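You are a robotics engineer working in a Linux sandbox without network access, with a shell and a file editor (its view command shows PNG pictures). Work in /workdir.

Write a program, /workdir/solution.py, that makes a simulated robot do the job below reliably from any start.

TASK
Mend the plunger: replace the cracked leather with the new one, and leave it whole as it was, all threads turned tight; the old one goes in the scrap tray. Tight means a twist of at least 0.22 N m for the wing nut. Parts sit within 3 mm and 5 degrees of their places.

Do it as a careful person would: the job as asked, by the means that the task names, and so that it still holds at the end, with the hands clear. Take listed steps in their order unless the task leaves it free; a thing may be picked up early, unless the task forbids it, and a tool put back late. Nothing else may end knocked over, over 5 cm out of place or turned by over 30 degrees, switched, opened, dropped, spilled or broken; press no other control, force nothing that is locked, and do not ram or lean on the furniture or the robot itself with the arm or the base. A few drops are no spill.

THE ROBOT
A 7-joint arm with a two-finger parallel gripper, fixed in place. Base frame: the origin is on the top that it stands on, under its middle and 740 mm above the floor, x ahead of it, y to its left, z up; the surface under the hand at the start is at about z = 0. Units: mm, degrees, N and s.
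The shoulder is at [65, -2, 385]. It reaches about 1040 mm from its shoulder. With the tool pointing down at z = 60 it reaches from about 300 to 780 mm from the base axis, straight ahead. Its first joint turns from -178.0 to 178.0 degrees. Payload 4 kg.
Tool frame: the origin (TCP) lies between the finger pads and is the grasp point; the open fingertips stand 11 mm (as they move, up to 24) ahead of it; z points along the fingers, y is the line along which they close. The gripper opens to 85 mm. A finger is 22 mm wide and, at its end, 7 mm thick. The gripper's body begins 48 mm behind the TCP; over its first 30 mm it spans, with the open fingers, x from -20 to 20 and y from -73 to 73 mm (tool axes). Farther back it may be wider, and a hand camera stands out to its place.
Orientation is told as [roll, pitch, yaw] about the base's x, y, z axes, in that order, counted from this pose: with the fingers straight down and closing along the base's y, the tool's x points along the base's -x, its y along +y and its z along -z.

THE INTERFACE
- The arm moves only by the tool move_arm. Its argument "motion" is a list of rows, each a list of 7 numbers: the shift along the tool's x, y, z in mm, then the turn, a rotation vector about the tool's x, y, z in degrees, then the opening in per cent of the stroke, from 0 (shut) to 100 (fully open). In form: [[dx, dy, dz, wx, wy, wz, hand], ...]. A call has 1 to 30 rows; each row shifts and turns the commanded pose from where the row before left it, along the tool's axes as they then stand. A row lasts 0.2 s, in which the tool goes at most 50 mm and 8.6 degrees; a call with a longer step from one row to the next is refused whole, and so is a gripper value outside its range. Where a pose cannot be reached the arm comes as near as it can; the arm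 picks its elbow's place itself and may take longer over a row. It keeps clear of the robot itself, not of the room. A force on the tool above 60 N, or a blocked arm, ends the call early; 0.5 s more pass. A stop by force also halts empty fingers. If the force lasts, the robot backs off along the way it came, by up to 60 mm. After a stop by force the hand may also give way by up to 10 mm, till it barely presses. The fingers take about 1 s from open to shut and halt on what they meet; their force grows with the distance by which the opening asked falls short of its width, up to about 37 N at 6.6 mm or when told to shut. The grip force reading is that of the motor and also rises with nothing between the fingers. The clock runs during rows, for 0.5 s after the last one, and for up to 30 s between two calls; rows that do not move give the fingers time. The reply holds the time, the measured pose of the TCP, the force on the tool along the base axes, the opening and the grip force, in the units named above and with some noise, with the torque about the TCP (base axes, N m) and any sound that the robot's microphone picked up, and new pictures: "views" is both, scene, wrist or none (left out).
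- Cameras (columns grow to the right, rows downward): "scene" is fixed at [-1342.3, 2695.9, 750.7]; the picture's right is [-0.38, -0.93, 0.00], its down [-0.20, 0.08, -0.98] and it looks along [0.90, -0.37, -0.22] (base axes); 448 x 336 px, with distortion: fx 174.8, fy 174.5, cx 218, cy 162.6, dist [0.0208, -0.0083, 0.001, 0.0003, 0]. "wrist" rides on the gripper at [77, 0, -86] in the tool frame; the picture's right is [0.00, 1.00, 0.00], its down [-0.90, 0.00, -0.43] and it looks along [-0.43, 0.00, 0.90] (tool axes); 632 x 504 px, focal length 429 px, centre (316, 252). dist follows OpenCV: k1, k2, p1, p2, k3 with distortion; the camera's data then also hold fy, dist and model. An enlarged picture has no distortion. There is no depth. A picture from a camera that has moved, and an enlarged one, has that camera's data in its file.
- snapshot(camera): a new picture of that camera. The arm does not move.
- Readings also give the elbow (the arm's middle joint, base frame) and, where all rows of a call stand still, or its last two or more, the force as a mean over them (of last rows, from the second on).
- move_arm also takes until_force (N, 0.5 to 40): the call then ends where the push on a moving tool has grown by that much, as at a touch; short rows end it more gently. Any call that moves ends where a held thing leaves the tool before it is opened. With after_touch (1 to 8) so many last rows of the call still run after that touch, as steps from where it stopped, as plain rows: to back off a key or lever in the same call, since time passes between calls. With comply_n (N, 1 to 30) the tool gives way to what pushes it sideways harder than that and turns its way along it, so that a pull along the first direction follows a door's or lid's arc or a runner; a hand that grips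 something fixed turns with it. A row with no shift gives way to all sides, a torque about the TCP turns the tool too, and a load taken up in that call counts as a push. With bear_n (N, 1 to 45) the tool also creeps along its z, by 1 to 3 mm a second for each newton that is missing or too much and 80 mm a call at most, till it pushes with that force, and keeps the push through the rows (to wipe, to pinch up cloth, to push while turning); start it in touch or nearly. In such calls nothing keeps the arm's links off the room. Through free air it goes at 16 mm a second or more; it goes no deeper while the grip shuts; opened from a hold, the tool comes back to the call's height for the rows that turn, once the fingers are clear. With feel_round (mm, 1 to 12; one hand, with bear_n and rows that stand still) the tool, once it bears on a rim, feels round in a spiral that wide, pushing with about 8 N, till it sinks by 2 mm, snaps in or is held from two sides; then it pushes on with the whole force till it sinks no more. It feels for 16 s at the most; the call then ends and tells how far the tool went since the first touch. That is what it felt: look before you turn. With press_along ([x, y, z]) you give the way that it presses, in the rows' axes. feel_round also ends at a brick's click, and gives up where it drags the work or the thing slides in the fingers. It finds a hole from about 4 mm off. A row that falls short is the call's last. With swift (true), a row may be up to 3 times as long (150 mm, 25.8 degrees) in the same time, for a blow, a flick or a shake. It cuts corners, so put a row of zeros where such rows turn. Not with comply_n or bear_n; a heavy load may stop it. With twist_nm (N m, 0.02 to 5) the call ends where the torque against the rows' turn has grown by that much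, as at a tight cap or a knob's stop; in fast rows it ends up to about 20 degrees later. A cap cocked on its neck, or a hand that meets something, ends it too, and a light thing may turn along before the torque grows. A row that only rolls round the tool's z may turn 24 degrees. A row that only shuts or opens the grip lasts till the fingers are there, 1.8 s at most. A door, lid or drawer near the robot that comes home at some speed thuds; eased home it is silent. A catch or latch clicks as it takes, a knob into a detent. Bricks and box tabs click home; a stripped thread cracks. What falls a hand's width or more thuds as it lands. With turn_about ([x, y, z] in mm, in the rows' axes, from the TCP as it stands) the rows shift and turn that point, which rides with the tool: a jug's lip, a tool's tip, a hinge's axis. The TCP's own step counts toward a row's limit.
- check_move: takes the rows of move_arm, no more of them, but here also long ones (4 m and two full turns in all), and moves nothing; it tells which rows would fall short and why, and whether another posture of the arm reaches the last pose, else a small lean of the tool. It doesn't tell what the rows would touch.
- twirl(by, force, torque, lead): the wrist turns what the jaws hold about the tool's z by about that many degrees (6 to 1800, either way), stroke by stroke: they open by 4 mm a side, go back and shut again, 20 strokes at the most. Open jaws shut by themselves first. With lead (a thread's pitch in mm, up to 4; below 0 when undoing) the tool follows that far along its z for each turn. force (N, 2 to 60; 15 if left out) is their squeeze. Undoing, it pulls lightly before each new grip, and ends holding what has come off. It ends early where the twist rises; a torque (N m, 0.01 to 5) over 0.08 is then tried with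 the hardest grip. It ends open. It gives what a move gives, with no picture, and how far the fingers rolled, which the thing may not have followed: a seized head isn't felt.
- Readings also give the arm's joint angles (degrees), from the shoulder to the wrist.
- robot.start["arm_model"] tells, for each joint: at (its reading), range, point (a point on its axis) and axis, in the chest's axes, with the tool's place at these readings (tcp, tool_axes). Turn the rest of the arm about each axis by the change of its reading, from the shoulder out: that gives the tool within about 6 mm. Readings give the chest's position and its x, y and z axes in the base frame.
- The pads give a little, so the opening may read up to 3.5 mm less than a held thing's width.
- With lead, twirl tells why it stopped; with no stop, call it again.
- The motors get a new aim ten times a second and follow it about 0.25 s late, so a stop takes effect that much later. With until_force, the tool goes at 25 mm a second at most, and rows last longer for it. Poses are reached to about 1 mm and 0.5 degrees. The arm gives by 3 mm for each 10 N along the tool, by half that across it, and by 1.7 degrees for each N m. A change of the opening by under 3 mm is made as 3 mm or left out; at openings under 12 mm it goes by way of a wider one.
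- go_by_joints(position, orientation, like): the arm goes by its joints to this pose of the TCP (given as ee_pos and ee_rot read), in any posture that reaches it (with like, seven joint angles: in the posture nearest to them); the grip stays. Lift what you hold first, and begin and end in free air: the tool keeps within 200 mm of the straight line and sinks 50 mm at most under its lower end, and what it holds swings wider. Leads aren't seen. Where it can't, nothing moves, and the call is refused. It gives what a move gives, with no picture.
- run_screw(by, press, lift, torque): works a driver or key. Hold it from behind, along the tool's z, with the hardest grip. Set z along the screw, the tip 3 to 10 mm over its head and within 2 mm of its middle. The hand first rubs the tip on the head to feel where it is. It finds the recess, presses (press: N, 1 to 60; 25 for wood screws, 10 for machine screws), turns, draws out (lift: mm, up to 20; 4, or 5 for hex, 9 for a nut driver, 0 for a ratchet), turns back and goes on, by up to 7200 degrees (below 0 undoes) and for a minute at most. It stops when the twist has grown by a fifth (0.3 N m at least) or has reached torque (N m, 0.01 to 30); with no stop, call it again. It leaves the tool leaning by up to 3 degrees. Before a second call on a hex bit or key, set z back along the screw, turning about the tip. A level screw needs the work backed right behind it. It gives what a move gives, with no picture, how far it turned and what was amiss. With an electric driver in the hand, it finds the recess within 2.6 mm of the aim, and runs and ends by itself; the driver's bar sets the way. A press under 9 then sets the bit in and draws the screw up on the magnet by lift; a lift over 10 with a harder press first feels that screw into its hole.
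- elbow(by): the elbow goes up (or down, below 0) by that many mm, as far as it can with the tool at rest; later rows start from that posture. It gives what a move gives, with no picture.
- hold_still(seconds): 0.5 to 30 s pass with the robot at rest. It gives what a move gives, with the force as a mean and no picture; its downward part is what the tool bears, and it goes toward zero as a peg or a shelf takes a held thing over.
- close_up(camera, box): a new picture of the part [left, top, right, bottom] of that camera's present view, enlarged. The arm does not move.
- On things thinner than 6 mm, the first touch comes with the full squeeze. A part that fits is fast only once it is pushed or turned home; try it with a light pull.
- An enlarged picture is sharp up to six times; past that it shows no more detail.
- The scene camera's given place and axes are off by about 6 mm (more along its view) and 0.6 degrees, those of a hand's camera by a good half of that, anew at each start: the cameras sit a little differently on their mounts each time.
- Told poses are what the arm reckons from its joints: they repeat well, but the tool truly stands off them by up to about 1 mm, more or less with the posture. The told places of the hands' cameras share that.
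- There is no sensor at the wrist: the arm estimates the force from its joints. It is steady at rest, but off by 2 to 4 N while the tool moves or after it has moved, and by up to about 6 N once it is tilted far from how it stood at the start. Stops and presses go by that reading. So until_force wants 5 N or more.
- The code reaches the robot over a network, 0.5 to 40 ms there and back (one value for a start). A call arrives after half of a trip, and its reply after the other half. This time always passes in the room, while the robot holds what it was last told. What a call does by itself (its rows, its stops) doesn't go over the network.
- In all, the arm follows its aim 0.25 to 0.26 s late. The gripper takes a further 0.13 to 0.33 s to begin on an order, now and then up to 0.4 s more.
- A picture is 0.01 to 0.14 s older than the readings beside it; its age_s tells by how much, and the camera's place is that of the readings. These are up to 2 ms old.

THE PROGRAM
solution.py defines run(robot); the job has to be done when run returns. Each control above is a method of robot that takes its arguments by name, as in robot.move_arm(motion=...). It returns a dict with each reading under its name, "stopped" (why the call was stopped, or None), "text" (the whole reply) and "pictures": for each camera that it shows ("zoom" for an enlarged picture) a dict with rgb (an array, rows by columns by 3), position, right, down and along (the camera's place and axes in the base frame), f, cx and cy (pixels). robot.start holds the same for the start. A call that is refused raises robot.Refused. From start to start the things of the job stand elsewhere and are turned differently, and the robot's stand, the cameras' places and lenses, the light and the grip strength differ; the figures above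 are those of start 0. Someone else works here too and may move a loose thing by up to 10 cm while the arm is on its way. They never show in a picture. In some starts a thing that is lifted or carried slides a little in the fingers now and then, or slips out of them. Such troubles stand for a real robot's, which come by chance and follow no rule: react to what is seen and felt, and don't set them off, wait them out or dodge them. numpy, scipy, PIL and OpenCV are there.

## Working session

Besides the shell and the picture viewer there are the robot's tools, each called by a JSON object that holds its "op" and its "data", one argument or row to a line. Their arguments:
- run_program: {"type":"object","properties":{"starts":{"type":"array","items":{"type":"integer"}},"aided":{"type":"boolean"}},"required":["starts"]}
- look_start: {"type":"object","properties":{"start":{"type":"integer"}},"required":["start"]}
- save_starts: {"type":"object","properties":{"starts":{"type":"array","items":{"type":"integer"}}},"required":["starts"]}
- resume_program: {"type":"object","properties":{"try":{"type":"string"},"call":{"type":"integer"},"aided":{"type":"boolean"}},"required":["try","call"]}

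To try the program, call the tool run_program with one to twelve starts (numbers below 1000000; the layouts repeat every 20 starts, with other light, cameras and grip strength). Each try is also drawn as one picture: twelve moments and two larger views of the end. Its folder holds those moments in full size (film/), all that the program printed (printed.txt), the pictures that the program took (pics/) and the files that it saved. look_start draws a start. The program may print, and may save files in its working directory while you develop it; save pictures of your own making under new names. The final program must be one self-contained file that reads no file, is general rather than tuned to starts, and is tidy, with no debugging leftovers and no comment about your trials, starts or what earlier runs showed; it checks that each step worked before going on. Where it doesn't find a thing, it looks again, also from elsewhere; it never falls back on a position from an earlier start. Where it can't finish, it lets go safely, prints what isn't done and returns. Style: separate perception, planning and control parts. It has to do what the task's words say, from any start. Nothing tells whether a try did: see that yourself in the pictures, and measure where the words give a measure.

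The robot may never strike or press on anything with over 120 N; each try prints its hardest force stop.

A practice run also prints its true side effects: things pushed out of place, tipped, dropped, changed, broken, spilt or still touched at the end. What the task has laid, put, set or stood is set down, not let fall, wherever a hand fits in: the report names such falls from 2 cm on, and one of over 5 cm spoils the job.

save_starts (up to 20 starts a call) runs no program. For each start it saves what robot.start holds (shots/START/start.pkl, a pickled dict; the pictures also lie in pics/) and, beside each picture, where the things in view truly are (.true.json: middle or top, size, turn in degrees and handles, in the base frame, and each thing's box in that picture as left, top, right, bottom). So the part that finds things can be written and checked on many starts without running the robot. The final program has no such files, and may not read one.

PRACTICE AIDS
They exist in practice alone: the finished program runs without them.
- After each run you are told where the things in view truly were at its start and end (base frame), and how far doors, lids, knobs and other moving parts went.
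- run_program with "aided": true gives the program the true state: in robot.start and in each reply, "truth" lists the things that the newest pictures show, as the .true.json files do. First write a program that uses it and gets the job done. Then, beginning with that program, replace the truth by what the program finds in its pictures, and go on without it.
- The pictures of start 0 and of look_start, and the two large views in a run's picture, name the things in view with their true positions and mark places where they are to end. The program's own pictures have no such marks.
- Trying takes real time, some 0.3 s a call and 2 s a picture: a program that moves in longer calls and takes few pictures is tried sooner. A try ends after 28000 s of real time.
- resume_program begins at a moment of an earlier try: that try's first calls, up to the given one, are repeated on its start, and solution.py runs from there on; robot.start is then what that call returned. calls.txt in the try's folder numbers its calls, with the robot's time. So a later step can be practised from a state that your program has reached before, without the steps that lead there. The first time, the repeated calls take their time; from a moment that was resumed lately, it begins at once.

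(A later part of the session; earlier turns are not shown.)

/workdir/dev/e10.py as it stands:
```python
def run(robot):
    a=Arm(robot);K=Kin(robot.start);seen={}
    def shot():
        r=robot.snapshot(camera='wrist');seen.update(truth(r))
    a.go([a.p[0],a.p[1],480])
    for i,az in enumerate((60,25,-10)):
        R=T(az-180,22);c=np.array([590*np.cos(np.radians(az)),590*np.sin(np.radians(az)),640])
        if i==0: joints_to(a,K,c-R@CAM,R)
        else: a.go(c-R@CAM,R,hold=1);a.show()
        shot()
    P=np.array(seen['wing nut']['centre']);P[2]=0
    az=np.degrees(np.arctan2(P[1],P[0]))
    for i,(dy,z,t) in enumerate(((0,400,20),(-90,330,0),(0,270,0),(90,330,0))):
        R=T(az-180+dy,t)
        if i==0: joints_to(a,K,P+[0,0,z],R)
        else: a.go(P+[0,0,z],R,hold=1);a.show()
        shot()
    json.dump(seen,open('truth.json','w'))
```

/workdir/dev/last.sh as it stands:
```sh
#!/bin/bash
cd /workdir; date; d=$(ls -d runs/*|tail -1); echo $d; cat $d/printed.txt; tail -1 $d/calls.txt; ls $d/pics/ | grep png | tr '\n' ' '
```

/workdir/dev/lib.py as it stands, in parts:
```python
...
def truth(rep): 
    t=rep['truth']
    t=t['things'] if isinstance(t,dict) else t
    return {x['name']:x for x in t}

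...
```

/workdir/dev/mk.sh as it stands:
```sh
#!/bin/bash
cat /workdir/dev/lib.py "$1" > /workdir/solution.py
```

{"op": "run_program", "data": {
  "starts": [0,1,2,3,4,5,6,7,8,9],
  "aided": true
}}

```text
start 0: the program ran to its end; ended at 26 s after 15 calls; force stops 0; side effects: none; picture: runs/012_start0/film.png
truly, at the start (base frame, mm): new leather middle [731.0, 336.0, 10.0], turned -98.0 degrees; brass ring middle [550.0, 380.0, 93.0], turned 180.0 degrees; valve cage middle [550.0, 380.0, 125.0], turned -180.0 degrees; wing nut middle [550.0, 380.0, 155.0], turned -180.0 degrees; cracked leather middle [550.0, 380.0, 85.0], turned 180.0 degrees; scrap tin top [310.0, 380.0, 4.0], turned 180.0 degrees; scrap tray middle [310.0, 380.0, 13.0], turned 180.0 degrees
truly, at the end (base frame, mm): new leather middle [731.0, 336.0, 10.0], turned -98.0 degrees; brass ring middle [550.0, 380.0, 93.0], turned 180.0 degrees; valve cage middle [550.0, 380.0, 125.0], turned -180.0 degrees; wing nut middle [550.0, 380.0, 155.0], turned -180.0 degrees; cracked leather middle [550.0, 380.0, 85.0], turned 180.0 degrees; leaflet middle [653.0, 103.0, 133.0], turned 170.0 degrees; scrap tray middle [310.0, 380.0, 13.0], turned 180.0 degrees; press block middle [750.0, 580.0, 11.0], turned 168.0 degrees
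joints True [67. 13. -0. 73.  3. 73. -7.] 7.2 [275.6, 477.2, 531.3] [-0.1, 22.0, -119.9] F [-0.9, 1.3, -1.3] M [-0.05, -0.15, -0.13] gap 85.3 0 J [68, 13, 1, 73, 2, 72, -7]  
 9.9 [499.0, 231.5, 531.9] [-0.1, 22.0, -155.2] F [-0.4, 0.9, -1.8] M [-0.02, 0.01, -0.05] gap 85.3 0 J [42, 9, 17, 78, -2, 72, -1]  
 12.5 [540.8, -96.8, 532.1] [0.0, 22.1, 169.9] F [-0.4, 1.2, -0.6] M [-0.07, 0.2, -0.15] gap 85.3 0 J [15, 8, 33, 80, -8, 72, 8]  
joints True [38. 29.  0. 72.  1. 59. -4.] 15.6 [550.2, 379.2, 400.2] [0.2, 20.1, -145.3] F [-0.4, 0.2, -1.9] M [0.16, -0.08, 0.07] gap 85.3 0 J [38, 29, -1, 72, 2, 59, -5]  
 19.5 [548.9, 380.8, 330.5] [0.3, -0.3, 124.7] F [-0.4, -0.2, -0.3] M [0.03, 0.11, 0.0] gap 85.3 0 J [44, 47, 18, 49, -13, 85, -86]  
 22.6 [549.1, 381.4, 269.7] [-0.3, -0.1, -145.2] F [-0.1, 0.8, -0.4] M [0.02, 0.04, 0.12] gap 85.3 0 J [37, 49, -2, 56, 1, 75, -4]  
 25.8 [549.4, 380.7, 330.1] [-0.1, 0.3, -55.4] F [-0.4, 0.2, -0.8] M [0.07, -0.03, -0.02] gap 85.3 0 J [30, 49, -22, 48, 16, 85, 79]

start 1: the program ran to its end; ended at 26 s after 15 calls; force stops 0; side effects: none; picture: runs/012_start1/film.png
truly, at the start (base frame, mm): new leather middle [509.0, 269.0, 10.0], turned 101.0 degrees; brass ring middle [339.0, 368.0, 93.0], turned 45.0 degrees; valve cage middle [339.0, 368.0, 125.0], turned 45.0 degrees; wing nut middle [339.0, 368.0, 155.0], turned 45.0 degrees; cracked leather middle [339.0, 368.0, 85.0], turned 45.0 degrees; scrap tin top [509.0, 537.0, 4.0], turned 45.0 degrees; leaflet middle [31.0, 479.0, 133.0], turned 65.0 degrees
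truly, at the end (base frame, mm): new leather middle [509.0, 269.0, 10.0], turned 101.0 degrees; brass ring middle [339.0, 368.0, 93.0], turned 45.0 degrees; valve cage middle [339.0, 368.0, 125.0], turned 45.0 degrees; wing nut middle [339.0, 368.0, 155.0], turned 45.0 degrees; cracked leather middle [339.0, 368.0, 85.0], turned 45.0 degrees; scrap tin top [509.0, 537.0, 4.0], turned 45.0 degrees; scrap tray middle [509.0, 537.0, 13.0], turned 45.0 degrees; leaflet middle [31.0, 479.0, 133.0], turned 65.0 degrees; press block middle [339.0, 85.0, 11.0], turned 33.0 degrees
joints True [67. 13. -0. 73.  3. 72. -7.] 7.5 [275.6, 477.7, 531.4] [0.2, 22.1, -119.7] F [-0.9, -0.2, -1.9] M [0.15, -0.25, -0.06] gap 85.2 0 J [67, 13, 0, 73, 3, 72, -7]  
 10.1 [498.1, 230.9, 530.1] [0.1, 21.7, -155.3] F [1.2, -1.0, 0.9] M [0.05, 0.05, 0.32] gap 85.2 0 J [41, 9, 15, 78, -2, 72, -1]  
 12.6 [539.5, -97.8, 530.2] [-0.2, 21.7, 169.5] F [1.2, -1.4, -0.1] M [0.22, -0.11, 0.21] gap 85.2 0 J [14, 9, 32, 80, -7, 72, 7]  
joints True [ 54.   8.  -0. 102.   3.  50.  -8.] 15.7 [339.8, 367.8, 400.3] [-0.1, 20.0, -132.6] F [-0.6, -1.5, 0.0] M [0.11, -0.37, 0.0] gap 85.2 0 J [53, 9, -2, 102, 3, 50, -8]  
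 19.6 [337.6, 367.9, 329.8] [-0.2, 0.2, 137.2] F [0.8, -0.3, -0.4] M [0.08, -0.01, 0.17] gap 85.2 0 J [63, 24, 14, 90, -6, 66, -90]  
 22.7 [338.2, 367.8, 269.3] [0.4, -0.1, -132.7] F [-0.4, -1.6, -0.4] M [0.28, -0.04, 0.07] gap 85.2 0 J [48, 29, -8, 95, 5, 56, -10]  
 25.9 [338.2, 367.9, 329.9] [0.1, -0.2, -42.8] F [-0.3, -0.7, -0.2] M [0.12, -0.11, 0.04] gap 85.2 0 J [32, 28, -32, 89, 16, 68, 70]

start 2: the program ran to its end; ended at 26 s after 15 calls; force stops 0; side effects: none; picture: runs/012_start2/film.png
truly, at the start (base frame, mm): new leather middle [735.0, -37.0, 10.0], turned -93.0 degrees; brass ring middle [552.0, -14.0, 93.0], turned 135.0 degrees; valve cage middle [552.0, -14.0, 125.0], turned 135.0 degrees; wing nut middle [552.0, -14.0, 155.0], turned 135.0 degrees; cracked leather middle [552.0, -14.0, 85.0], turned 135.0 degrees; scrap tin top [382.0, 156.0, 4.0], turned 135.0 degrees; scrap tray middle [382.0, 156.0, 13.0], turned 135.0 degrees
truly, at the end (base frame, mm): new leather middle [735.0, -37.0, 10.0], turned -93.0 degrees; brass ring middle [552.0, -14.0, 93.0], turned 135.0 degrees; valve cage middle [552.0, -14.0, 125.0], turned 135.0 degrees; wing nut middle [552.0, -14.0, 155.0], turned 135.0 degrees; cracked leather middle [552.0, -14.0, 85.0], turned 135.0 degrees; scrap tin top [382.0, 156.0, 4.0], turned 135.0 degrees; scrap tray middle [382.0, 156.0, 13.0], turned 135.0 degrees; leaflet middle [459.0, -329.0, 133.0], turned 140.0 degrees; press block middle [834.0, -14.0, 11.0], turned 123.0 degrees
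joints True [67. 13. -0. 73.  3. 72. -7.] 9.4 [275.3, 477.2, 531.8] [0.2, 22.1, -120.0] F [-0.4, -1.9, 0.5] M [0.13, -0.08, -0.06] gap 85.2 0 J [65, 13, -3, 73, 4, 72, -8]  
 12.0 [499.4, 233.2, 529.9] [0.1, 21.9, -154.9] F [-0.4, 0.1, -1.0] M [-0.17, -0.06, -0.06] gap 85.2 0 J [39, 9, 12, 78, -1, 71, -2]  
 14.7 [543.7, -95.9, 529.8] [-0.2, 21.8, 169.8] F [0.0, -1.1, -0.4] M [0.08, 0.01, 0.1] gap 85.2 0 J [16, 9, 34, 79, -8, 72, 8]  
joints True [-2. 12. -0. 97. -0. 50.  1.] 17.0 [551.6, -13.9, 400.0] [-0.2, 20.1, 178.5] F [-0.3, -1.8, -0.7] M [0.15, -0.2, 0.23] gap 85.2 0 J [-1, 12, 1, 97, -1, 50, 1]  
 20.1 [552.0, -14.3, 329.9] [0.1, 0.2, 88.5] F [-1.2, 0.3, -2.1] M [-0.07, -0.15, 0.1] gap 85.2 0 J [10, 29, 19, 84, -9, 69, -82]  
 23.2 [552.3, -15.0, 270.1] [0.3, -0.1, 178.5] F [0.2, 0.5, -0.4] M [-0.05, 0.04, 0.02] gap 85.2 0 J [-4, 32, -3, 89, 2, 59, -2]  
 26.4 [552.4, -14.0, 330.2] [-0.1, -0.1, -91.3] F [0.8, -0.7, 0.5] M [0.07, 0.05, 0.07] gap 85.2 0 J [-19, 31, -28, 82, 15, 70, 78]

start 3: the program ran to its end; ended at 25 s after 15 calls; force stops 0; side effects: none; picture: runs/012_start3/film.png
truly, at the start (base frame, mm): new leather middle [455.0, 523.0, 10.0], turned -50.0 degrees; brass ring middle [400.0, 380.0, 93.0], turned 180.0 degrees; valve cage middle [400.0, 380.0, 125.0], turned 180.0 degrees; wing nut middle [400.0, 380.0, 155.0], turned 180.0 degrees; cracked leather middle [400.0, 380.0, 85.0], turned 180.0 degrees; scrap tin top [160.0, 380.0, 4.0], turned 180.0 degrees; scrap tray middle [160.0, 380.0, 13.0], turned 180.0 degrees
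truly, at the end (base frame, mm): new leather middle [455.0, 523.0, 10.0], turned -50.0 degrees; brass ring middle [400.0, 380.0, 93.0], turned 180.0 degrees; valve cage middle [400.0, 380.0, 125.0], turned 180.0 degrees; wing nut middle [400.0, 380.0, 155.0], turned 180.0 degrees; cracked leather middle [400.0, 380.0, 85.0], turned 180.0 degrees; scrap tin top [160.0, 380.0, 4.0], turned 180.0 degrees; leaflet middle [472.0, 94.0, 133.0], turned -179.0 degrees; scrap tray middle [160.0, 380.0, 13.0], turned 180.0 degrees; press block middle [600.0, 580.0, 11.0], turned 168.0 degrees
joints True [67. 13. -0. 73.  3. 72. -7.] 7.2 [275.7, 476.5, 531.1] [-0.1, 22.0, -119.9] F [-0.3, 0.7, -1.4] M [-0.05, -0.12, -0.04] gap 85.1 0 J [67, 13, 0, 73, 3, 72, -7]  
 9.9 [498.2, 232.5, 531.7] [-0.1, 22.2, -155.4] F [-0.4, 0.8, -2.2] M [-0.08, -0.22, 0.07] gap 85.1 0 J [41, 9, 15, 78, -2, 71, -2]  
 12.5 [540.0, -96.4, 532.4] [0.0, 22.3, 170.1] F [-0.2, 0.8, -0.5] M [-0.08, -0.23, 0.05] gap 85.1 0 J [14, 8, 32, 80, -7, 71, 8]  
joints True [49. 15.  0. 94.  2. 51. -7.] 15.0 [399.6, 380.5, 400.2] [0.3, 20.1, -136.6] F [0.3, 0.0, -1.4] M [0.18, -0.4, -0.13] gap 85.1 0 J [51, 15, 2, 94, 2, 51, -7]  
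 18.1 [400.5, 379.6, 330.0] [0.1, -0.3, 133.6] F [-1.1, 0.0, 0.7] M [0.21, -0.26, 0.13] gap 85.1 0 J [59, 31, 19, 80, -10, 71, -86]  
 21.3 [399.6, 380.3, 269.2] [-0.2, -0.3, -136.3] F [-0.8, 0.3, 0.8] M [0.05, -0.2, 0.25] gap 85.1 0 J [45, 34, -4, 85, 3, 61, -6]  
 24.5 [399.9, 379.9, 329.6] [-0.1, 0.2, -46.1] F [-1.1, 0.7, 0.1] M [-0.13, -0.18, 0.19] gap 85.1 0 J [32, 34, -28, 79, 16, 72, 73]

start 4: the program ran to its end; ended at 26 s after 15 calls; force stops 0; side effects: none; picture: runs/012_start4/film.png
truly, at the start (base frame, mm): new leather middle [682.0, 322.0, 10.0], turned 72.0 degrees; brass ring middle [500.0, 280.0, 93.0], turned 180.0 degrees; valve cage middle [500.0, 280.0, 125.0], turned 180.0 degrees; wing nut middle [500.0, 280.0, 155.0], turned 180.0 degrees; cracked leather middle [500.0, 280.0, 85.0], turned 180.0 degrees; scrap tin top [260.0, 280.0, 4.0], turned 180.0 degrees; scrap tray middle [260.0, 280.0, 13.0], turned 180.0 degrees
truly, at the end (base frame, mm): new leather middle [682.0, 322.0, 10.0], turned 72.0 degrees; brass ring middle [500.0, 280.0, 93.0], turned 180.0 degrees; valve cage middle [500.0, 280.0, 125.0], turned 180.0 degrees; wing nut middle [500.0, 280.0, 155.0], turned 180.0 degrees; cracked leather middle [500.0, 280.0, 85.0], turned 180.0 degrees; scrap tin top [260.0, 280.0, 4.0], turned 180.0 degrees; leaflet middle [672.0, 80.0, 133.0], turned -172.0 degrees; scrap tray middle [260.0, 280.0, 13.0], turned 180.0 degrees; press block middle [700.0, 480.0, 11.0], turned 168.0 degrees
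joints True [67. 13. -0. 73.  3. 72. -7.] 8.5 [275.6, 477.2, 531.6] [0.2, 21.8, -120.0] F [1.1, -1.3, -0.7] M [0.23, -0.04, 0.17] gap 85.1 0 J [67, 13, 0, 72, 3, 73, -8]  
 11.0 [499.3, 232.7, 529.8] [-0.5, 22.0, -155.2] F [0.7, 0.3, 0.5] M [0.0, 0.0, 0.05] gap 85.1 0 J [40, 9, 15, 78, -2, 71, -1]  
 13.7 [542.6, -96.5, 528.3] [-0.5, 21.8, 169.8] F [0.4, -0.3, -0.8] M [-0.04, 0.02, 0.17] gap 85.1 0 J [13, 9, 31, 80, -8, 71, 8]  
joints True [33. 16.  0. 92.  2. 52. -5.] 16.2 [500.4, 280.3, 399.7] [-0.1, 19.9, -151.0] F [1.6, -2.1, 1.6] M [0.22, 0.22, 0.08] gap 85.1 0 J [33, 16, 0, 92, 2, 52, -5]  
 19.3 [499.5, 279.8, 329.7] [-0.2, 0.1, 119.4] F [1.3, -2.4, 0.6] M [0.33, 0.13, 0.06] gap 85.1 0 J [43, 32, 18, 78, -10, 71, -85]  
 22.5 [499.6, 279.9, 269.7] [0.2, 0.0, -150.6] F [-0.5, -0.6, 3.6] M [0.02, -0.06, 0.14] gap 85.1 0 J [29, 36, -5, 83, 4, 62, -6]  
 25.6 [500.2, 279.6, 330.1] [0.4, -0.1, -60.3] F [0.8, -0.6, 0.9] M [0.29, 0.12, 0.11] gap 85.1 0 J [16, 35, -28, 76, 17, 72, 74]

start 5: the program ran to its end; ended at 27 s after 15 calls; force stops 0; side effects: none; picture: runs/012_start5/film.png
truly, at the start (base frame, mm): new leather middle [545.0, 424.0, 10.0], turned 94.0 degrees; brass ring middle [450.0, 330.0, 93.0], turned 180.0 degrees; valve cage middle [450.0, 330.0, 125.0], turned 180.0 degrees; wing nut middle [450.0, 330.0, 155.0], turned 180.0 degrees; cracked leather middle [450.0, 330.0, 85.0], turned 180.0 degrees; scrap tin top [210.0, 330.0, 4.0], turned 180.0 degrees; scrap tray middle [210.0, 330.0, 13.0], turned 180.0 degrees
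truly, at the end (base frame, mm): new leather middle [545.0, 424.0, 10.0], turned 94.0 degrees; brass ring middle [450.0, 330.0, 93.0], turned 180.0 degrees; valve cage middle [450.0, 330.0, 125.0], turned 180.0 degrees; wing nut middle [450.0, 330.0, 155.0], turned 180.0 degrees; cracked leather middle [450.0, 330.0, 85.0], turned 180.0 degrees; scrap tray middle [210.0, 330.0, 13.0], turned 180.0 degrees; leaflet middle [583.0, 14.0, 133.0], turned -162.0 degrees; press block middle [650.0, 530.0, 11.0], turned 168.0 degrees
joints True [67. 13. -0. 73.  3. 72. -7.] 7.7 [275.0, 477.0, 531.0] [0.0, 21.9, -120.2] F [-0.7, 0.7, 1.0] M [-0.19, -0.03, -0.05] gap 85.1 0 J [67, 13, 0, 73, 3, 73, -8]  
 10.3 [501.1, 233.8, 531.8] [0.0, 21.9, -154.7] F [-0.8, 2.2, 0.9] M [-0.56, 0.02, -0.09] gap 85.1 0 J [41, 9, 15, 77, -2, 72, -1]  
 13.0 [544.7, -95.6, 531.5] [-0.2, 22.0, 169.8] F [-1.0, -0.2, 0.6] M [0.12, 0.0, 0.14] gap 85.1 0 J [14, 9, 32, 79, -8, 72, 8]  
joints True [41. 15.  0. 94.  2. 51. -6.] 16.2 [450.4, 329.2, 399.9] [0.1, 20.2, -143.9] F [0.1, -0.4, 0.9] M [-0.07, 0.05, 0.07] gap 85.1 0 J [42, 15, 1, 94, 2, 51, -6]  
 20.1 [449.2, 330.5, 330.0] [0.1, 0.0, 126.5] F [0.2, 0.1, 1.5] M [-0.12, 0.0, 0.05] gap 85.1 0 J [51, 31, 18, 80, -10, 71, -86]  
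 23.3 [448.7, 331.2, 269.7] [0.1, -0.2, -143.4] F [0.3, 1.1, 2.5] M [-0.2, 0.1, 0.21] gap 85.1 0 J [37, 34, -5, 85, 3, 61, -6]  
 26.5 [449.2, 330.7, 330.1] [-0.1, 0.0, -53.7] F [-0.5, 1.5, -1.6] M [-0.25, -0.07, -0.05] gap 85.1 0 J [24, 34, -28, 78, 16, 72, 73]

start 6: the program ran to its end; ended at 26 s after 15 calls; force stops 0; side effects: none; picture: runs/012_start6/film.png
truly, at the start (base frame, mm): new leather middle [579.0, 367.0, 10.0], turned 172.0 degrees; brass ring middle [450.0, 330.0, 93.0], turned 180.0 degrees; valve cage middle [450.0, 330.0, 125.0], turned 180.0 degrees; wing nut middle [450.0, 330.0, 155.0], turned 180.0 degrees; cracked leather middle [450.0, 330.0, 85.0], turned 180.0 degrees; scrap tin top [210.0, 330.0, 4.0], turned 180.0 degrees; scrap tray middle [210.0, 330.0, 13.0], turned 180.0 degrees
truly, at the end (base frame, mm): new leather middle [579.0, 367.0, 10.0], turned 172.0 degrees; brass ring middle [450.0, 330.0, 93.0], turned 180.0 degrees; valve cage middle [450.0, 330.0, 125.0], turned 180.0 degrees; wing nut middle [450.0, 330.0, 155.0], turned 180.0 degrees; cracked leather middle [450.0, 330.0, 85.0], turned 180.0 degrees; scrap tin top [210.0, 330.0, 4.0], turned 180.0 degrees; leaflet middle [663.0, 132.0, 133.0], turned 176.0 degrees; scrap tray middle [210.0, 330.0, 13.0], turned 180.0 degrees; press block middle [650.0, 530.0, 11.0], turned 168.0 degrees
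joints True [67. 13. -0. 73.  3. 72. -7.] 8.3 [275.2, 477.3, 532.0] [0.2, 22.0, -120.1] F [1.6, 0.1, -0.3] M [0.0, 0.02, 0.03] gap 85.2 0 J [67, 13, -1, 72, 3, 73, -8]  
 11.0 [500.5, 233.0, 529.5] [-0.3, 21.7, -155.0] F [0.7, 2.0, 1.6] M [-0.36, 0.11, -0.07] gap 85.2 0 J [40, 9, 15, 78, -2, 72, -1]  
 13.7 [544.3, -95.7, 529.2] [0.0, 21.6, 170.1] F [0.8, 2.3, 1.2] M [-0.2, 0.06, -0.02] gap 85.2 0 J [13, 9, 31, 79, -8, 72, 8]  
joints True [41. 15.  0. 94.  2. 51. -6.] 16.2 [450.1, 330.4, 399.6] [0.2, 20.1, -143.7] F [0.6, 1.0, 0.3] M [-0.14, 0.0, -0.01] gap 85.2 0 J [41, 15, 0, 94, 2, 51, -6]  
 19.4 [450.0, 329.4, 330.7] [0.3, -0.2, 126.3] F [0.7, 0.5, -0.1] M [-0.1, 0.27, 0.26] gap 85.2 0 J [50, 31, 17, 79, -10, 71, -86]  
 22.6 [449.9, 330.5, 270.4] [-0.2, 0.0, -143.6] F [0.6, 0.6, 0.5] M [0.02, 0.08, 0.07] gap 85.2 0 J [37, 34, -6, 85, 3, 61, -6]  
 25.8 [449.9, 329.8, 330.6] [0.0, 0.3, -53.7] F [0.9, -0.4, -0.9] M [0.17, 0.04, 0.13] gap 85.2 0 J [23, 34, -29, 78, 16, 72, 73]

start 7: the program ran to its end; ended at 26 s after 15 calls; force stops 0; side effects: none; picture: runs/012_start7/film.png
truly, at the start (base frame, mm): new leather middle [631.0, 351.0, 10.0], turned 125.0 degrees; brass ring middle [450.0, 380.0, 93.0], turned 180.0 degrees; valve cage middle [450.0, 380.0, 125.0], turned 180.0 degrees; wing nut middle [450.0, 380.0, 155.0], turned 180.0 degrees; cracked leather middle [450.0, 380.0, 85.0], turned 180.0 degrees; scrap tin top [210.0, 380.0, 4.0], turned 180.0 degrees
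truly, at the end (base frame, mm): new leather middle [631.0, 351.0, 10.0], turned 125.0 degrees; brass ring middle [450.0, 380.0, 93.0], turned 180.0 degrees; valve cage middle [450.0, 380.0, 125.0], turned 180.0 degrees; wing nut middle [450.0, 380.0, 155.0], turned 180.0 degrees; cracked leather middle [450.0, 380.0, 85.0], turned 180.0 degrees; leaflet middle [661.0, 171.0, 133.0], turned 174.0 degrees; scrap tray middle [210.0, 380.0, 13.0], turned 180.0 degrees; press block middle [650.0, 580.0, 11.0], turned 168.0 degrees
joints True [67. 13. -0. 73.  3. 72. -7.] 7.5 [275.5, 476.8, 531.4] [0.2, 21.9, -119.9] F [-0.7, -1.1, -0.8] M [0.31, -0.11, -0.06] gap 85.1 0 J [66, 13, -2, 72, 4, 73, -8]  
 10.3 [498.9, 232.7, 529.8] [-0.5, 22.0, -155.1] F [-0.1, -0.9, 0.0] M [0.02, -0.24, 0.03] gap 85.1 0 J [39, 9, 13, 78, -2, 71, -1]  
 13.0 [542.0, -96.1, 529.0] [0.0, 22.0, 169.9] F [-1.1, -0.9, 0.6] M [0.17, -0.33, 0.11] gap 85.1 0 J [17, 9, 35, 80, -8, 71, 8]  
joints True [45. 19.  0. 88.  2. 53. -6.] 16.1 [450.7, 379.8, 400.5] [-0.2, 20.1, -139.9] F [0.5, -1.1, 0.1] M [0.34, -0.05, -0.04] gap 85.1 0 J [45, 19, 1, 88, 2, 53, -5]  
 20.0 [449.2, 379.7, 329.5] [0.0, 0.2, 130.2] F [0.1, -1.4, 0.7] M [0.24, 0.05, -0.03] gap 85.1 0 J [55, 36, 19, 72, -11, 74, -86]  
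 23.2 [449.3, 380.0, 269.3] [0.4, -0.2, -139.8] F [0.4, -2.1, 0.6] M [0.33, -0.09, -0.07] gap 85.1 0 J [42, 39, -4, 77, 3, 65, -6]  
 26.3 [449.0, 380.1, 330.0] [0.0, -0.1, -49.6] F [-0.5, -0.5, -0.1] M [0.27, -0.05, -0.08] gap 85.1 0 J [30, 38, -27, 70, 17, 75, 74]

start 8: the program ran to its end; ended at 27 s after 15 calls; force stops 0; side effects: none; picture: runs/012_start8/film.png
truly, at the start (base frame, mm): new leather middle [559.0, -86.0, 10.0], turned 147.0 degrees; brass ring middle [622.0, 85.0, 93.0], turned 45.0 degrees; valve cage middle [622.0, 85.0, 125.0], turned 45.0 degrees; wing nut middle [622.0, 85.0, 155.0], turned 45.0 degrees; cracked leather middle [622.0, 85.0, 85.0], turned 45.0 degrees; scrap tin top [792.0, 254.0, 4.0], turned 45.0 degrees; leaflet middle [375.0, 133.0, 133.0], turned 39.0 degrees
truly, at the end (base frame, mm): new leather middle [559.0, -86.0, 10.0], turned 147.0 degrees; brass ring middle [622.0, 85.0, 93.0], turned 45.0 degrees; valve cage middle [622.0, 85.0, 125.0], turned 45.0 degrees; wing nut middle [622.0, 85.0, 155.0], turned 45.0 degrees; cracked leather middle [622.0, 85.0, 85.0], turned 45.0 degrees; scrap tin top [792.0, 254.0, 4.0], turned 45.0 degrees; leaflet middle [375.0, 133.0, 133.0], turned 39.0 degrees; scrap tray middle [792.0, 254.0, 13.0], turned 45.0 degrees; press block middle [622.0, -198.0, 11.0], turned 33.0 degrees
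joints True [67. 13. -0. 73.  3. 72. -7.] 10.1 [274.3, 477.3, 530.5] [-0.2, 22.1, -120.2] F [1.7, -0.6, -1.1] M [0.27, 0.28, 0.01] gap 85.2 0 J [64, 13, -4, 73, 4, 72, -9]  
 12.8 [501.2, 232.9, 533.3] [0.2, 22.1, -154.5] F [1.8, 1.4, -0.4] M [-0.15, 0.39, 0.0] gap 85.2 0 J [41, 9, 16, 77, -2, 72, 0]  
 15.3 [545.0, -95.9, 534.3] [-0.2, 22.2, 170.1] F [1.0, 0.4, -1.7] M [-0.08, 0.17, 0.05] gap 85.2 0 J [14, 9, 32, 78, -8, 72, 8]  
joints True [ 9. 22.  0. 83.  0. 55. -1.] 17.6 [621.6, 85.0, 399.8] [0.1, 19.8, -172.1] F [1.4, 0.3, -2.1] M [0.16, 0.1, -0.17] gap 85.2 0 J [9, 22, 0, 83, 0, 55, -1]  
 20.9 [622.7, 85.6, 329.3] [-0.1, 0.1, 97.7] F [1.2, 0.6, -2.5] M [-0.22, 0.09, 0.09] gap 85.2 0 J [18, 39, 20, 66, -13, 77, -82]  
 24.1 [623.2, 85.1, 269.7] [-0.1, -0.1, -172.5] F [0.8, -0.5, -1.4] M [0.15, 0.13, -0.18] gap 85.2 0 J [7, 42, -2, 71, 1, 68, -2]  
 27.2 [622.6, 85.0, 329.5] [0.4, 0.2, -82.4] F [1.3, -0.7, -1.1] M [0.34, 0.19, -0.16] gap 85.2 0 J [-3, 41, -24, 65, 16, 77, 79]

start 9: the program ran to its end; ended at 27 s after 15 calls; force stops 0; side effects: none; picture: runs/012_start9/film.png
truly, at the start (base frame, mm): new leather middle [513.0, 434.0, 10.0], turned -55.0 degrees; brass ring middle [450.0, 280.0, 93.0], turned 180.0 degrees; valve cage middle [450.0, 280.0, 125.0], turned 180.0 degrees; wing nut middle [450.0, 280.0, 155.0], turned 180.0 degrees; cracked leather middle [450.0, 280.0, 85.0], turned 180.0 degrees; leaflet middle [480.0, 19.0, 133.0], turned 162.0 degrees
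truly, at the end (base frame, mm): new leather middle [513.0, 434.0, 10.0], turned -55.0 degrees; brass ring middle [450.0, 280.0, 93.0], turned 180.0 degrees; valve cage middle [450.0, 280.0, 125.0], turned 180.0 degrees; wing nut middle [450.0, 280.0, 155.0], turned 180.0 degrees; cracked leather middle [450.0, 280.0, 85.0], turned 180.0 degrees; leaflet middle [480.0, 19.0, 133.0], turned 162.0 degrees; scrap tray middle [210.0, 280.0, 13.0], turned 180.0 degrees; press block middle [650.0, 480.0, 11.0], turned 168.0 degrees
joints True [67. 13. -0. 73.  3. 73. -7.] 9.4 [274.9, 476.9, 531.5] [0.2, 22.0, -120.0] F [-0.4, -0.7, -0.1] M [-0.01, 0.03, 0.08] gap 85.2 0 J [66, 13, -2, 73, 4, 73, -8]  
 12.1 [499.6, 233.0, 529.9] [-0.3, 21.9, -155.1] F [0.7, -0.3, 1.2] M [0.04, 0.32, -0.05] gap 85.2 0 J [39, 9, 14, 78, -2, 71, -1]  
 14.8 [543.1, -95.4, 530.1] [-0.1, 22.0, 169.9] F [0.1, 1.1, 1.3] M [-0.22, 0.16, 0.0] gap 85.2 0 J [17, 9, 35, 80, -8, 71, 8]  
joints True [37. 11. -0. 99.  2. 50. -6.] 17.1 [449.5, 280.7, 400.0] [0.0, 19.9, -148.1] F [0.2, -1.2, 0.5] M [0.13, 0.11, -0.05] gap 85.2 0 J [39, 11, 3, 99, 1, 50, -5]  
 20.3 [451.3, 279.4, 329.8] [0.0, 0.0, 121.9] F [0.9, 0.9, 0.5] M [-0.11, 0.19, -0.08] gap 85.2 0 J [47, 27, 18, 86, -9, 68, -86]  
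 23.4 [450.2, 279.5, 270.2] [0.0, 0.0, -148.1] F [-0.1, 0.2, 0.4] M [-0.11, 0.11, -0.02] gap 85.2 0 J [32, 31, -5, 92, 3, 58, -6]  
 26.5 [451.0, 279.7, 330.6] [0.3, 0.3, -58.1] F [-0.1, 0.9, 0.7] M [-0.15, 0.13, -0.09] gap 85.2 0 J [18, 30, -28, 85, 14, 68, 74]
```

```bash
/workdir/dev/last.sh; ls /workdir/runs/021*
```

```text
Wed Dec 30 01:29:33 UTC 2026
runs/012_start9
joints True [67. 13. -0. 73.  3. 73. -7.] 9.4 [274.9, 476.9, 531.5] [0.2, 22.0, -120.0] F [-0.4, -0.7, -0.1] M [-0.01, 0.03, 0.08] gap 85.2 0 J [66, 13, -2, 73, 4, 73, -8]  
 12.1 [499.6, 233.0, 529.9] [-0.3, 21.9, -155.1] F [0.7, -0.3, 1.2] M [0.04, 0.32, -0.05] gap 85.2 0 J [39, 9, 14, 78, -2, 71, -1]  
 14.8 [543.1, -95.4, 530.1] [-0.1, 22.0, 169.9] F [0.1, 1.1, 1.3] M [-0.22, 0.16, 0.0] gap 85.2 0 J [17, 9, 35, 80, -8, 71, 8]  
joints True [37. 11. -0. 99.  2. 50. -6.] 17.1 [449.5, 280.7, 400.0] [0.0, 19.9, -148.1] F [0.2, -1.2, 0.5] M [0.13, 0.11, -0.05] gap 85.2 0 J [39, 11, 3, 99, 1, 50, -5]  
 20.3 [451.3, 279.4, 329.8] [0.0, 0.0, 121.9] F [0.9, 0.9, 0.5] M [-0.11, 0.19, -0.08] gap 85.2 0 J [47, 27, 18, 86, -9, 68, -86]  
 23.4 [450.2, 279.5, 270.2] [0.0, 0.0, -148.1] F [-0.1, 0.2, 0.4] M [-0.11, 0.11, -0.02] gap 85.2 0 J [32, 31, -5, 92, 3, 58, -6]  
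 26.5 [451.0, 279.7, 330.6] [0.3, 0.3, -58.1] F [-0.1, 0.9, 0.7] M [-0.15, 0.13, -0.09] gap 85.2 0 J [18, 30, -28, 85, 14, 68, 74]  
15 26.6 s snapshot
000_scene.png 000_wrist.png 004_wrist.png 006_wrist.png 009_wrist.png 011_wrist.png 014_wrist.png 016_wrist.png 019_wrist.png ls: cannot access '/workdir/runs/021*': No such file or directory
```

```bash
cd /workdir; (echo "print=lambda *a,**k: None"; cat dev/e10.py) > dev/e10q.py; dev/mk.sh dev/e10q.py; ls runs/012_start9 runs/012_start9/*/ | head -20; find . -name truth.json | head -3
```

```text
runs/012_start9:
calls.txt
film
film.png
pics
printed.txt
solution.py
truth.json

runs/012_start9/film/:
00_0s.png
01_0s.png
02_9s.png
03_9s.png
04_15s.png
05_15s.png
06_20s.png
07_20s.png
08_27s.png
09_27s.png
./runs/012_start6/truth.json
./runs/012_start2/truth.json
./runs/012_start7/truth.json
```

{"op": "run_program", "data": {
  "starts": [10,11,12,13,14,15,16,17,18,19],
  "aided": true
}}

```text
start 10: the program ran to its end; ended at 27 s after 15 calls; force stops 0; side effects: none; picture: runs/013_start10/film.png
truly, at the start (base frame, mm): new leather middle [489.0, -81.0, 10.0], turned -125.0 degrees; brass ring middle [550.0, 70.0, 93.0], turned 0.0 degrees; valve cage middle [550.0, 70.0, 125.0], turned 0.0 degrees; wing nut middle [550.0, 70.0, 155.0], turned 0.0 degrees; cracked leather middle [550.0, 70.0, 85.0], turned 0.0 degrees; scrap tin top [790.0, 70.0, 4.0], turned 0.0 degrees; leaflet middle [363.0, 347.0, 133.0], turned -18.0 degrees
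truly, at the end (base frame, mm): new leather middle [489.0, -81.0, 10.0], turned -125.0 degrees; brass ring middle [550.0, 70.0, 93.0], turned 0.0 degrees; valve cage middle [550.0, 70.0, 125.0], turned 0.0 degrees; wing nut middle [550.0, 70.0, 155.0], turned 0.0 degrees; cracked leather middle [550.0, 70.0, 85.0], turned 0.0 degrees; scrap tin top [790.0, 70.0, 4.0], turned 0.0 degrees; scrap tray middle [790.0, 70.0, 13.0], turned 0.0 degrees; leaflet middle [363.0, 347.0, 133.0], turned -18.0 degrees; press block middle [350.0, -130.0, 11.0], turned -12.0 degrees

start 11: the program ran to its end; ended at 27 s after 15 calls; force stops 0; side effects: none; picture: runs/013_start11/film.png
truly, at the start (base frame, mm): new leather middle [501.0, 29.0, 10.0], turned -113.0 degrees; brass ring middle [622.0, 155.0, 93.0], turned 45.0 degrees; valve cage middle [622.0, 155.0, 125.0], turned 45.0 degrees; wing nut middle [622.0, 155.0, 155.0], turned 45.0 degrees; cracked leather middle [622.0, 155.0, 85.0], turned 45.0 degrees; scrap tin top [792.0, 325.0, 4.0], turned 45.0 degrees; leaflet middle [449.0, 311.0, 133.0], turned 38.0 degrees
truly, at the end (base frame, mm): new leather middle [501.0, 29.0, 10.0], turned -113.0 degrees; brass ring middle [622.0, 155.0, 93.0], turned 45.0 degrees; valve cage middle [622.0, 155.0, 125.0], turned 45.0 degrees; wing nut middle [622.0, 155.0, 155.0], turned 45.0 degrees; cracked leather middle [622.0, 155.0, 85.0], turned 45.0 degrees; scrap tin top [792.0, 325.0, 4.0], turned 45.0 degrees; leaflet middle [449.0, 311.0, 133.0], turned 38.0 degrees; scrap tray middle [792.0, 325.0, 13.0], turned 45.0 degrees; press block middle [622.0, -127.0, 11.0], turned 33.0 degrees

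start 12: the program ran to its end; ended at 25 s after 15 calls; force stops 0; side effects: none; picture: runs/013_start12/film.png
truly, at the start (base frame, mm): new leather middle [217.0, 615.0, 10.0], turned -26.0 degrees; brass ring middle [269.0, 438.0, 93.0], turned 45.0 degrees; valve cage middle [269.0, 438.0, 125.0], turned 45.0 degrees; wing nut middle [269.0, 438.0, 155.0], turned 45.0 degrees; cracked leather middle [269.0, 438.0, 85.0], turned 45.0 degrees; scrap tin top [439.0, 608.0, 4.0], turned 45.0 degrees; leaflet middle [-48.0, 491.0, 133.0], turned 38.0 degrees
truly, at the end (base frame, mm): new leather middle [217.0, 615.0, 10.0], turned -26.0 degrees; brass ring middle [269.0, 438.0, 93.0], turned 45.0 degrees; valve cage middle [269.0, 438.0, 125.0], turned 45.0 degrees; wing nut middle [269.0, 438.0, 155.0], turned 45.0 degrees; cracked leather middle [269.0, 438.0, 85.0], turned 45.0 degrees; scrap tin top [439.0, 608.0, 4.0], turned 45.0 degrees; leaflet middle [-48.0, 491.0, 133.0], turned 38.0 degrees; scrap tray middle [439.0, 608.0, 13.0], turned 45.0 degrees; press block middle [269.0, 156.0, 11.0], turned 33.0 degrees

start 13: the program ran to its end; ended at 27 s after 15 calls; force stops 0; side effects: none; picture: runs/013_start13/film.png
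truly, at the start (base frame, mm): new leather middle [700.0, 280.0, 10.0], turned -5.0 degrees; scrap tin top [260.0, 280.0, 4.0], turned 180.0 degrees; leaflet middle [450.0, -38.0, 133.0], turned 161.0 degrees
truly, at the end (base frame, mm): new leather middle [700.0, 280.0, 10.0], turned -5.0 degrees; brass ring middle [500.0, 280.0, 93.0], turned 180.0 degrees; valve cage middle [500.0, 280.0, 125.0], turned 180.0 degrees; wing nut middle [500.0, 280.0, 155.0], turned 180.0 degrees; cracked leather middle [500.0, 280.0, 85.0], turned 180.0 degrees; scrap tin top [260.0, 280.0, 4.0], turned 180.0 degrees; leaflet middle [450.0, -38.0, 133.0], turned 161.0 degrees; scrap tray middle [260.0, 280.0, 13.0], turned 180.0 degrees; press block middle [700.0, 480.0, 11.0], turned 168.0 degrees

start 14: the program ran to its end; ended at 27 s after 15 calls; force stops 0; side effects: none; picture: runs/013_start14/film.png
truly, at the start (base frame, mm): new leather middle [650.0, -163.0, 10.0], turned 95.0 degrees; brass ring middle [481.0, 57.0, 93.0], turned 135.0 degrees; valve cage middle [481.0, 57.0, 125.0], turned 135.0 degrees; wing nut middle [481.0, 57.0, 155.0], turned 135.0 degrees; cracked leather middle [481.0, 57.0, 85.0], turned 135.0 degrees; scrap tin top [311.0, 226.0, 4.0], turned 135.0 degrees; scrap tray middle [311.0, 226.0, 13.0], turned 135.0 degrees
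truly, at the end (base frame, mm): new leather middle [650.0, -163.0, 10.0], turned 95.0 degrees; brass ring middle [481.0, 57.0, 93.0], turned 135.0 degrees; valve cage middle [481.0, 57.0, 125.0], turned 135.0 degrees; wing nut middle [481.0, 57.0, 155.0], turned 135.0 degrees; cracked leather middle [481.0, 57.0, 85.0], turned 135.0 degrees; scrap tin top [311.0, 226.0, 4.0], turned 135.0 degrees; scrap tray middle [311.0, 226.0, 13.0], turned 135.0 degrees; leaflet middle [429.0, -271.0, 133.0], turned 151.0 degrees; press block middle [764.0, 57.0, 11.0], turned 123.0 degrees

start 15: the program ran to its end; ended at 28 s after 15 calls; force stops 0; side effects: none; picture: runs/013_start15/film.png
truly, at the start (base frame, mm): brass ring middle [550.0, 380.0, 93.0], turned 180.0 degrees; valve cage middle [550.0, 380.0, 125.0], turned 180.0 degrees; cracked leather middle [550.0, 380.0, 85.0], turned 180.0 degrees; leaflet middle [659.0, 139.0, 133.0], turned -175.0 degrees
truly, at the end (base frame, mm): new leather middle [570.0, 479.0, 10.0], turned 107.0 degrees; brass ring middle [550.0, 380.0, 93.0], turned 180.0 degrees; valve cage middle [550.0, 380.0, 125.0], turned 180.0 degrees; wing nut middle [550.0, 380.0, 155.0], turned 180.0 degrees; cracked leather middle [550.0, 380.0, 85.0], turned 180.0 degrees; leaflet middle [659.0, 139.0, 133.0], turned -175.0 degrees; scrap tray middle [310.0, 380.0, 13.0], turned 180.0 degrees; press block middle [750.0, 580.0, 11.0], turned 168.0 degrees

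start 16: the program ran to its end; ended at 29 s after 15 calls; force stops 0; side effects: none; picture: runs/013_start16/film.png
truly, at the start (base frame, mm): new leather middle [411.0, 437.0, 10.0], turned 127.0 degrees; brass ring middle [400.0, 280.0, 93.0], turned 180.0 degrees; valve cage middle [400.0, 280.0, 125.0], turned 180.0 degrees; wing nut middle [400.0, 280.0, 155.0], turned 180.0 degrees; cracked leather middle [400.0, 280.0, 85.0], turned 180.0 degrees; scrap tin top [160.0, 280.0, 4.0], turned 180.0 degrees; leaflet middle [471.0, -11.0, 133.0], turned 168.0 degrees
truly, at the end (base frame, mm): new leather middle [411.0, 437.0, 10.0], turned 127.0 degrees; brass ring middle [400.0, 280.0, 93.0], turned 180.0 degrees; valve cage middle [400.0, 280.0, 125.0], turned 180.0 degrees; wing nut middle [400.0, 280.0, 155.0], turned 180.0 degrees; cracked leather middle [400.0, 280.0, 85.0], turned 180.0 degrees; scrap tin top [160.0, 280.0, 4.0], turned 180.0 degrees; leaflet middle [471.0, -11.0, 133.0], turned 168.0 degrees; scrap tray middle [160.0, 280.0, 13.0], turned 180.0 degrees; press block middle [600.0, 480.0, 11.0], turned 168.0 degrees

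start 17: the program ran to its end; ended at 26 s after 15 calls; force stops 0; side effects: none; picture: runs/013_start17/film.png
truly, at the start (base frame, mm): new leather middle [642.0, 369.0, 10.0], turned -117.0 degrees; brass ring middle [500.0, 380.0, 93.0], turned 180.0 degrees; valve cage middle [500.0, 380.0, 125.0], turned 180.0 degrees; wing nut middle [500.0, 380.0, 155.0], turned 180.0 degrees; cracked leather middle [500.0, 380.0, 85.0], turned 180.0 degrees; scrap tin top [260.0, 380.0, 4.0], turned 180.0 degrees; scrap tray middle [260.0, 380.0, 13.0], turned 180.0 degrees
truly, at the end (base frame, mm): new leather middle [642.0, 369.0, 10.0], turned -117.0 degrees; brass ring middle [500.0, 380.0, 93.0], turned 180.0 degrees; valve cage middle [500.0, 380.0, 125.0], turned 180.0 degrees; wing nut middle [500.0, 380.0, 155.0], turned 180.0 degrees; cracked leather middle [500.0, 380.0, 85.0], turned 180.0 degrees; scrap tin top [260.0, 380.0, 4.0], turned 180.0 degrees; scrap tray middle [260.0, 380.0, 13.0], turned 180.0 degrees; leaflet middle [714.0, 110.0, 133.0], turned -178.0 degrees; press block middle [700.0, 580.0, 11.0], turned 168.0 degrees

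start 18: the program ran to its end; ended at 26 s after 15 calls; force stops 0; side effects: none; picture: runs/013_start18/film.png
truly, at the start (base frame, mm): new leather middle [805.0, 360.0, 10.0], turned 9.0 degrees; brass ring middle [500.0, 380.0, 93.0], turned 180.0 degrees; valve cage middle [500.0, 380.0, 125.0], turned 180.0 degrees; wing nut middle [500.0, 380.0, 155.0], turned 180.0 degrees; cracked leather middle [500.0, 380.0, 85.0], turned 180.0 degrees; scrap tin top [260.0, 380.0, 4.0], turned 180.0 degrees; scrap tray middle [260.0, 380.0, 13.0], turned 180.0 degrees
truly, at the end (base frame, mm): new leather middle [805.0, 360.0, 10.0], turned 9.0 degrees; brass ring middle [500.0, 380.0, 93.0], turned 180.0 degrees; valve cage middle [500.0, 380.0, 125.0], turned 180.0 degrees; wing nut middle [500.0, 380.0, 155.0], turned 180.0 degrees; cracked leather middle [500.0, 380.0, 85.0], turned 180.0 degrees; leaflet middle [649.0, 119.0, 133.0], turned -162.0 degrees; scrap tray middle [260.0, 380.0, 13.0], turned 180.0 degrees; press block middle [700.0, 580.0, 11.0], turned 168.0 degrees

start 19: the program ran to its end; ended at 26 s after 15 calls; force stops 0; side effects: none; picture: runs/013_start19/film.png
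truly, at the start (base frame, mm): new leather middle [568.0, -65.0, 10.0], turned 107.0 degrees; brass ring middle [552.0, 85.0, 93.0], turned 45.0 degrees; valve cage middle [552.0, 85.0, 125.0], turned 45.0 degrees; wing nut middle [552.0, 85.0, 155.0], turned 45.0 degrees; cracked leather middle [552.0, 85.0, 85.0], turned 45.0 degrees; scrap tin top [721.0, 255.0, 4.0], turned 45.0 degrees; press block middle [552.0, -198.0, 11.0], turned 33.0 degrees
truly, at the end (base frame, mm): new leather middle [568.0, -65.0, 10.0], turned 107.0 degrees; brass ring middle [552.0, 85.0, 93.0], turned 45.0 degrees; valve cage middle [552.0, 85.0, 125.0], turned 45.0 degrees; wing nut middle [552.0, 85.0, 155.0], turned 45.0 degrees; cracked leather middle [552.0, 85.0, 85.0], turned 45.0 degrees; scrap tin top [721.0, 255.0, 4.0], turned 45.0 degrees; leaflet middle [318.0, 208.0, 133.0], turned 62.0 degrees; scrap tray middle [721.0, 255.0, 13.0], turned 45.0 degrees; press block middle [552.0, -198.0, 11.0], turned 33.0 degrees
```

```bash
cd /workdir
cat > dev/data.py <<'EOF'
import glob,json,cv2,numpy as np
def load(f):
    j=json.load(open(f[:-4]+'.json'));j={k:(np.array(v) if isinstance(v,list) else v) for k,v in j.items()}
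    j['rgb']=cv2.imread(f)[:,:,::-1].copy();j['file']=f;return j
def survey(s):
    d=glob.glob(f'/workdir/runs/01[23]_start{s}')[0]
    return [load(f) for f in sorted(glob.glob(d+'/pics/*wrist.png'))[1:]],json.load(open(d+'/truth.json'))
EOF
cd dev; python3 - <<'EOF'
from data import *
out=[]
for s in (0,1,2,8,10,12,17,19):
    pics,t=survey(s)
    X,Yy=np.meshgrid(np.arange(1150,-350,-3.),np.arange(1000,-600,-3.),indexing='ij')
    P=np.dstack([X,Yy,0*X]);acc=np.zeros(X.shape+(3,),np.uint8);best=np.full(X.shape,1e9)
    for p in pics[:3]:
        d=P-p['position'];z=d@p['along'];u=p['cx']+p['f']*(d@p['right'])/z;v=p['cy']+p['f']*(d@p['down'])/z
        im=cv2.remap(p['rgb'],u.astype('f4'),v.astype('f4'),1)
        ok=(u>0)&(u<631)&(v>0)&(v<503)&~((v>305)&(abs(u-316)>135));c=np.hypot(u-316,v-200);m=ok&(c<best);acc[m]=im[m];best[m]=c[m]
    out.append(acc[:,:,::-1])
cv2.imwrite('m.png',np.vstack([np.hstack(out[:4]),np.hstack(out[4:])]))
EOF
```

```text
(no output)
```

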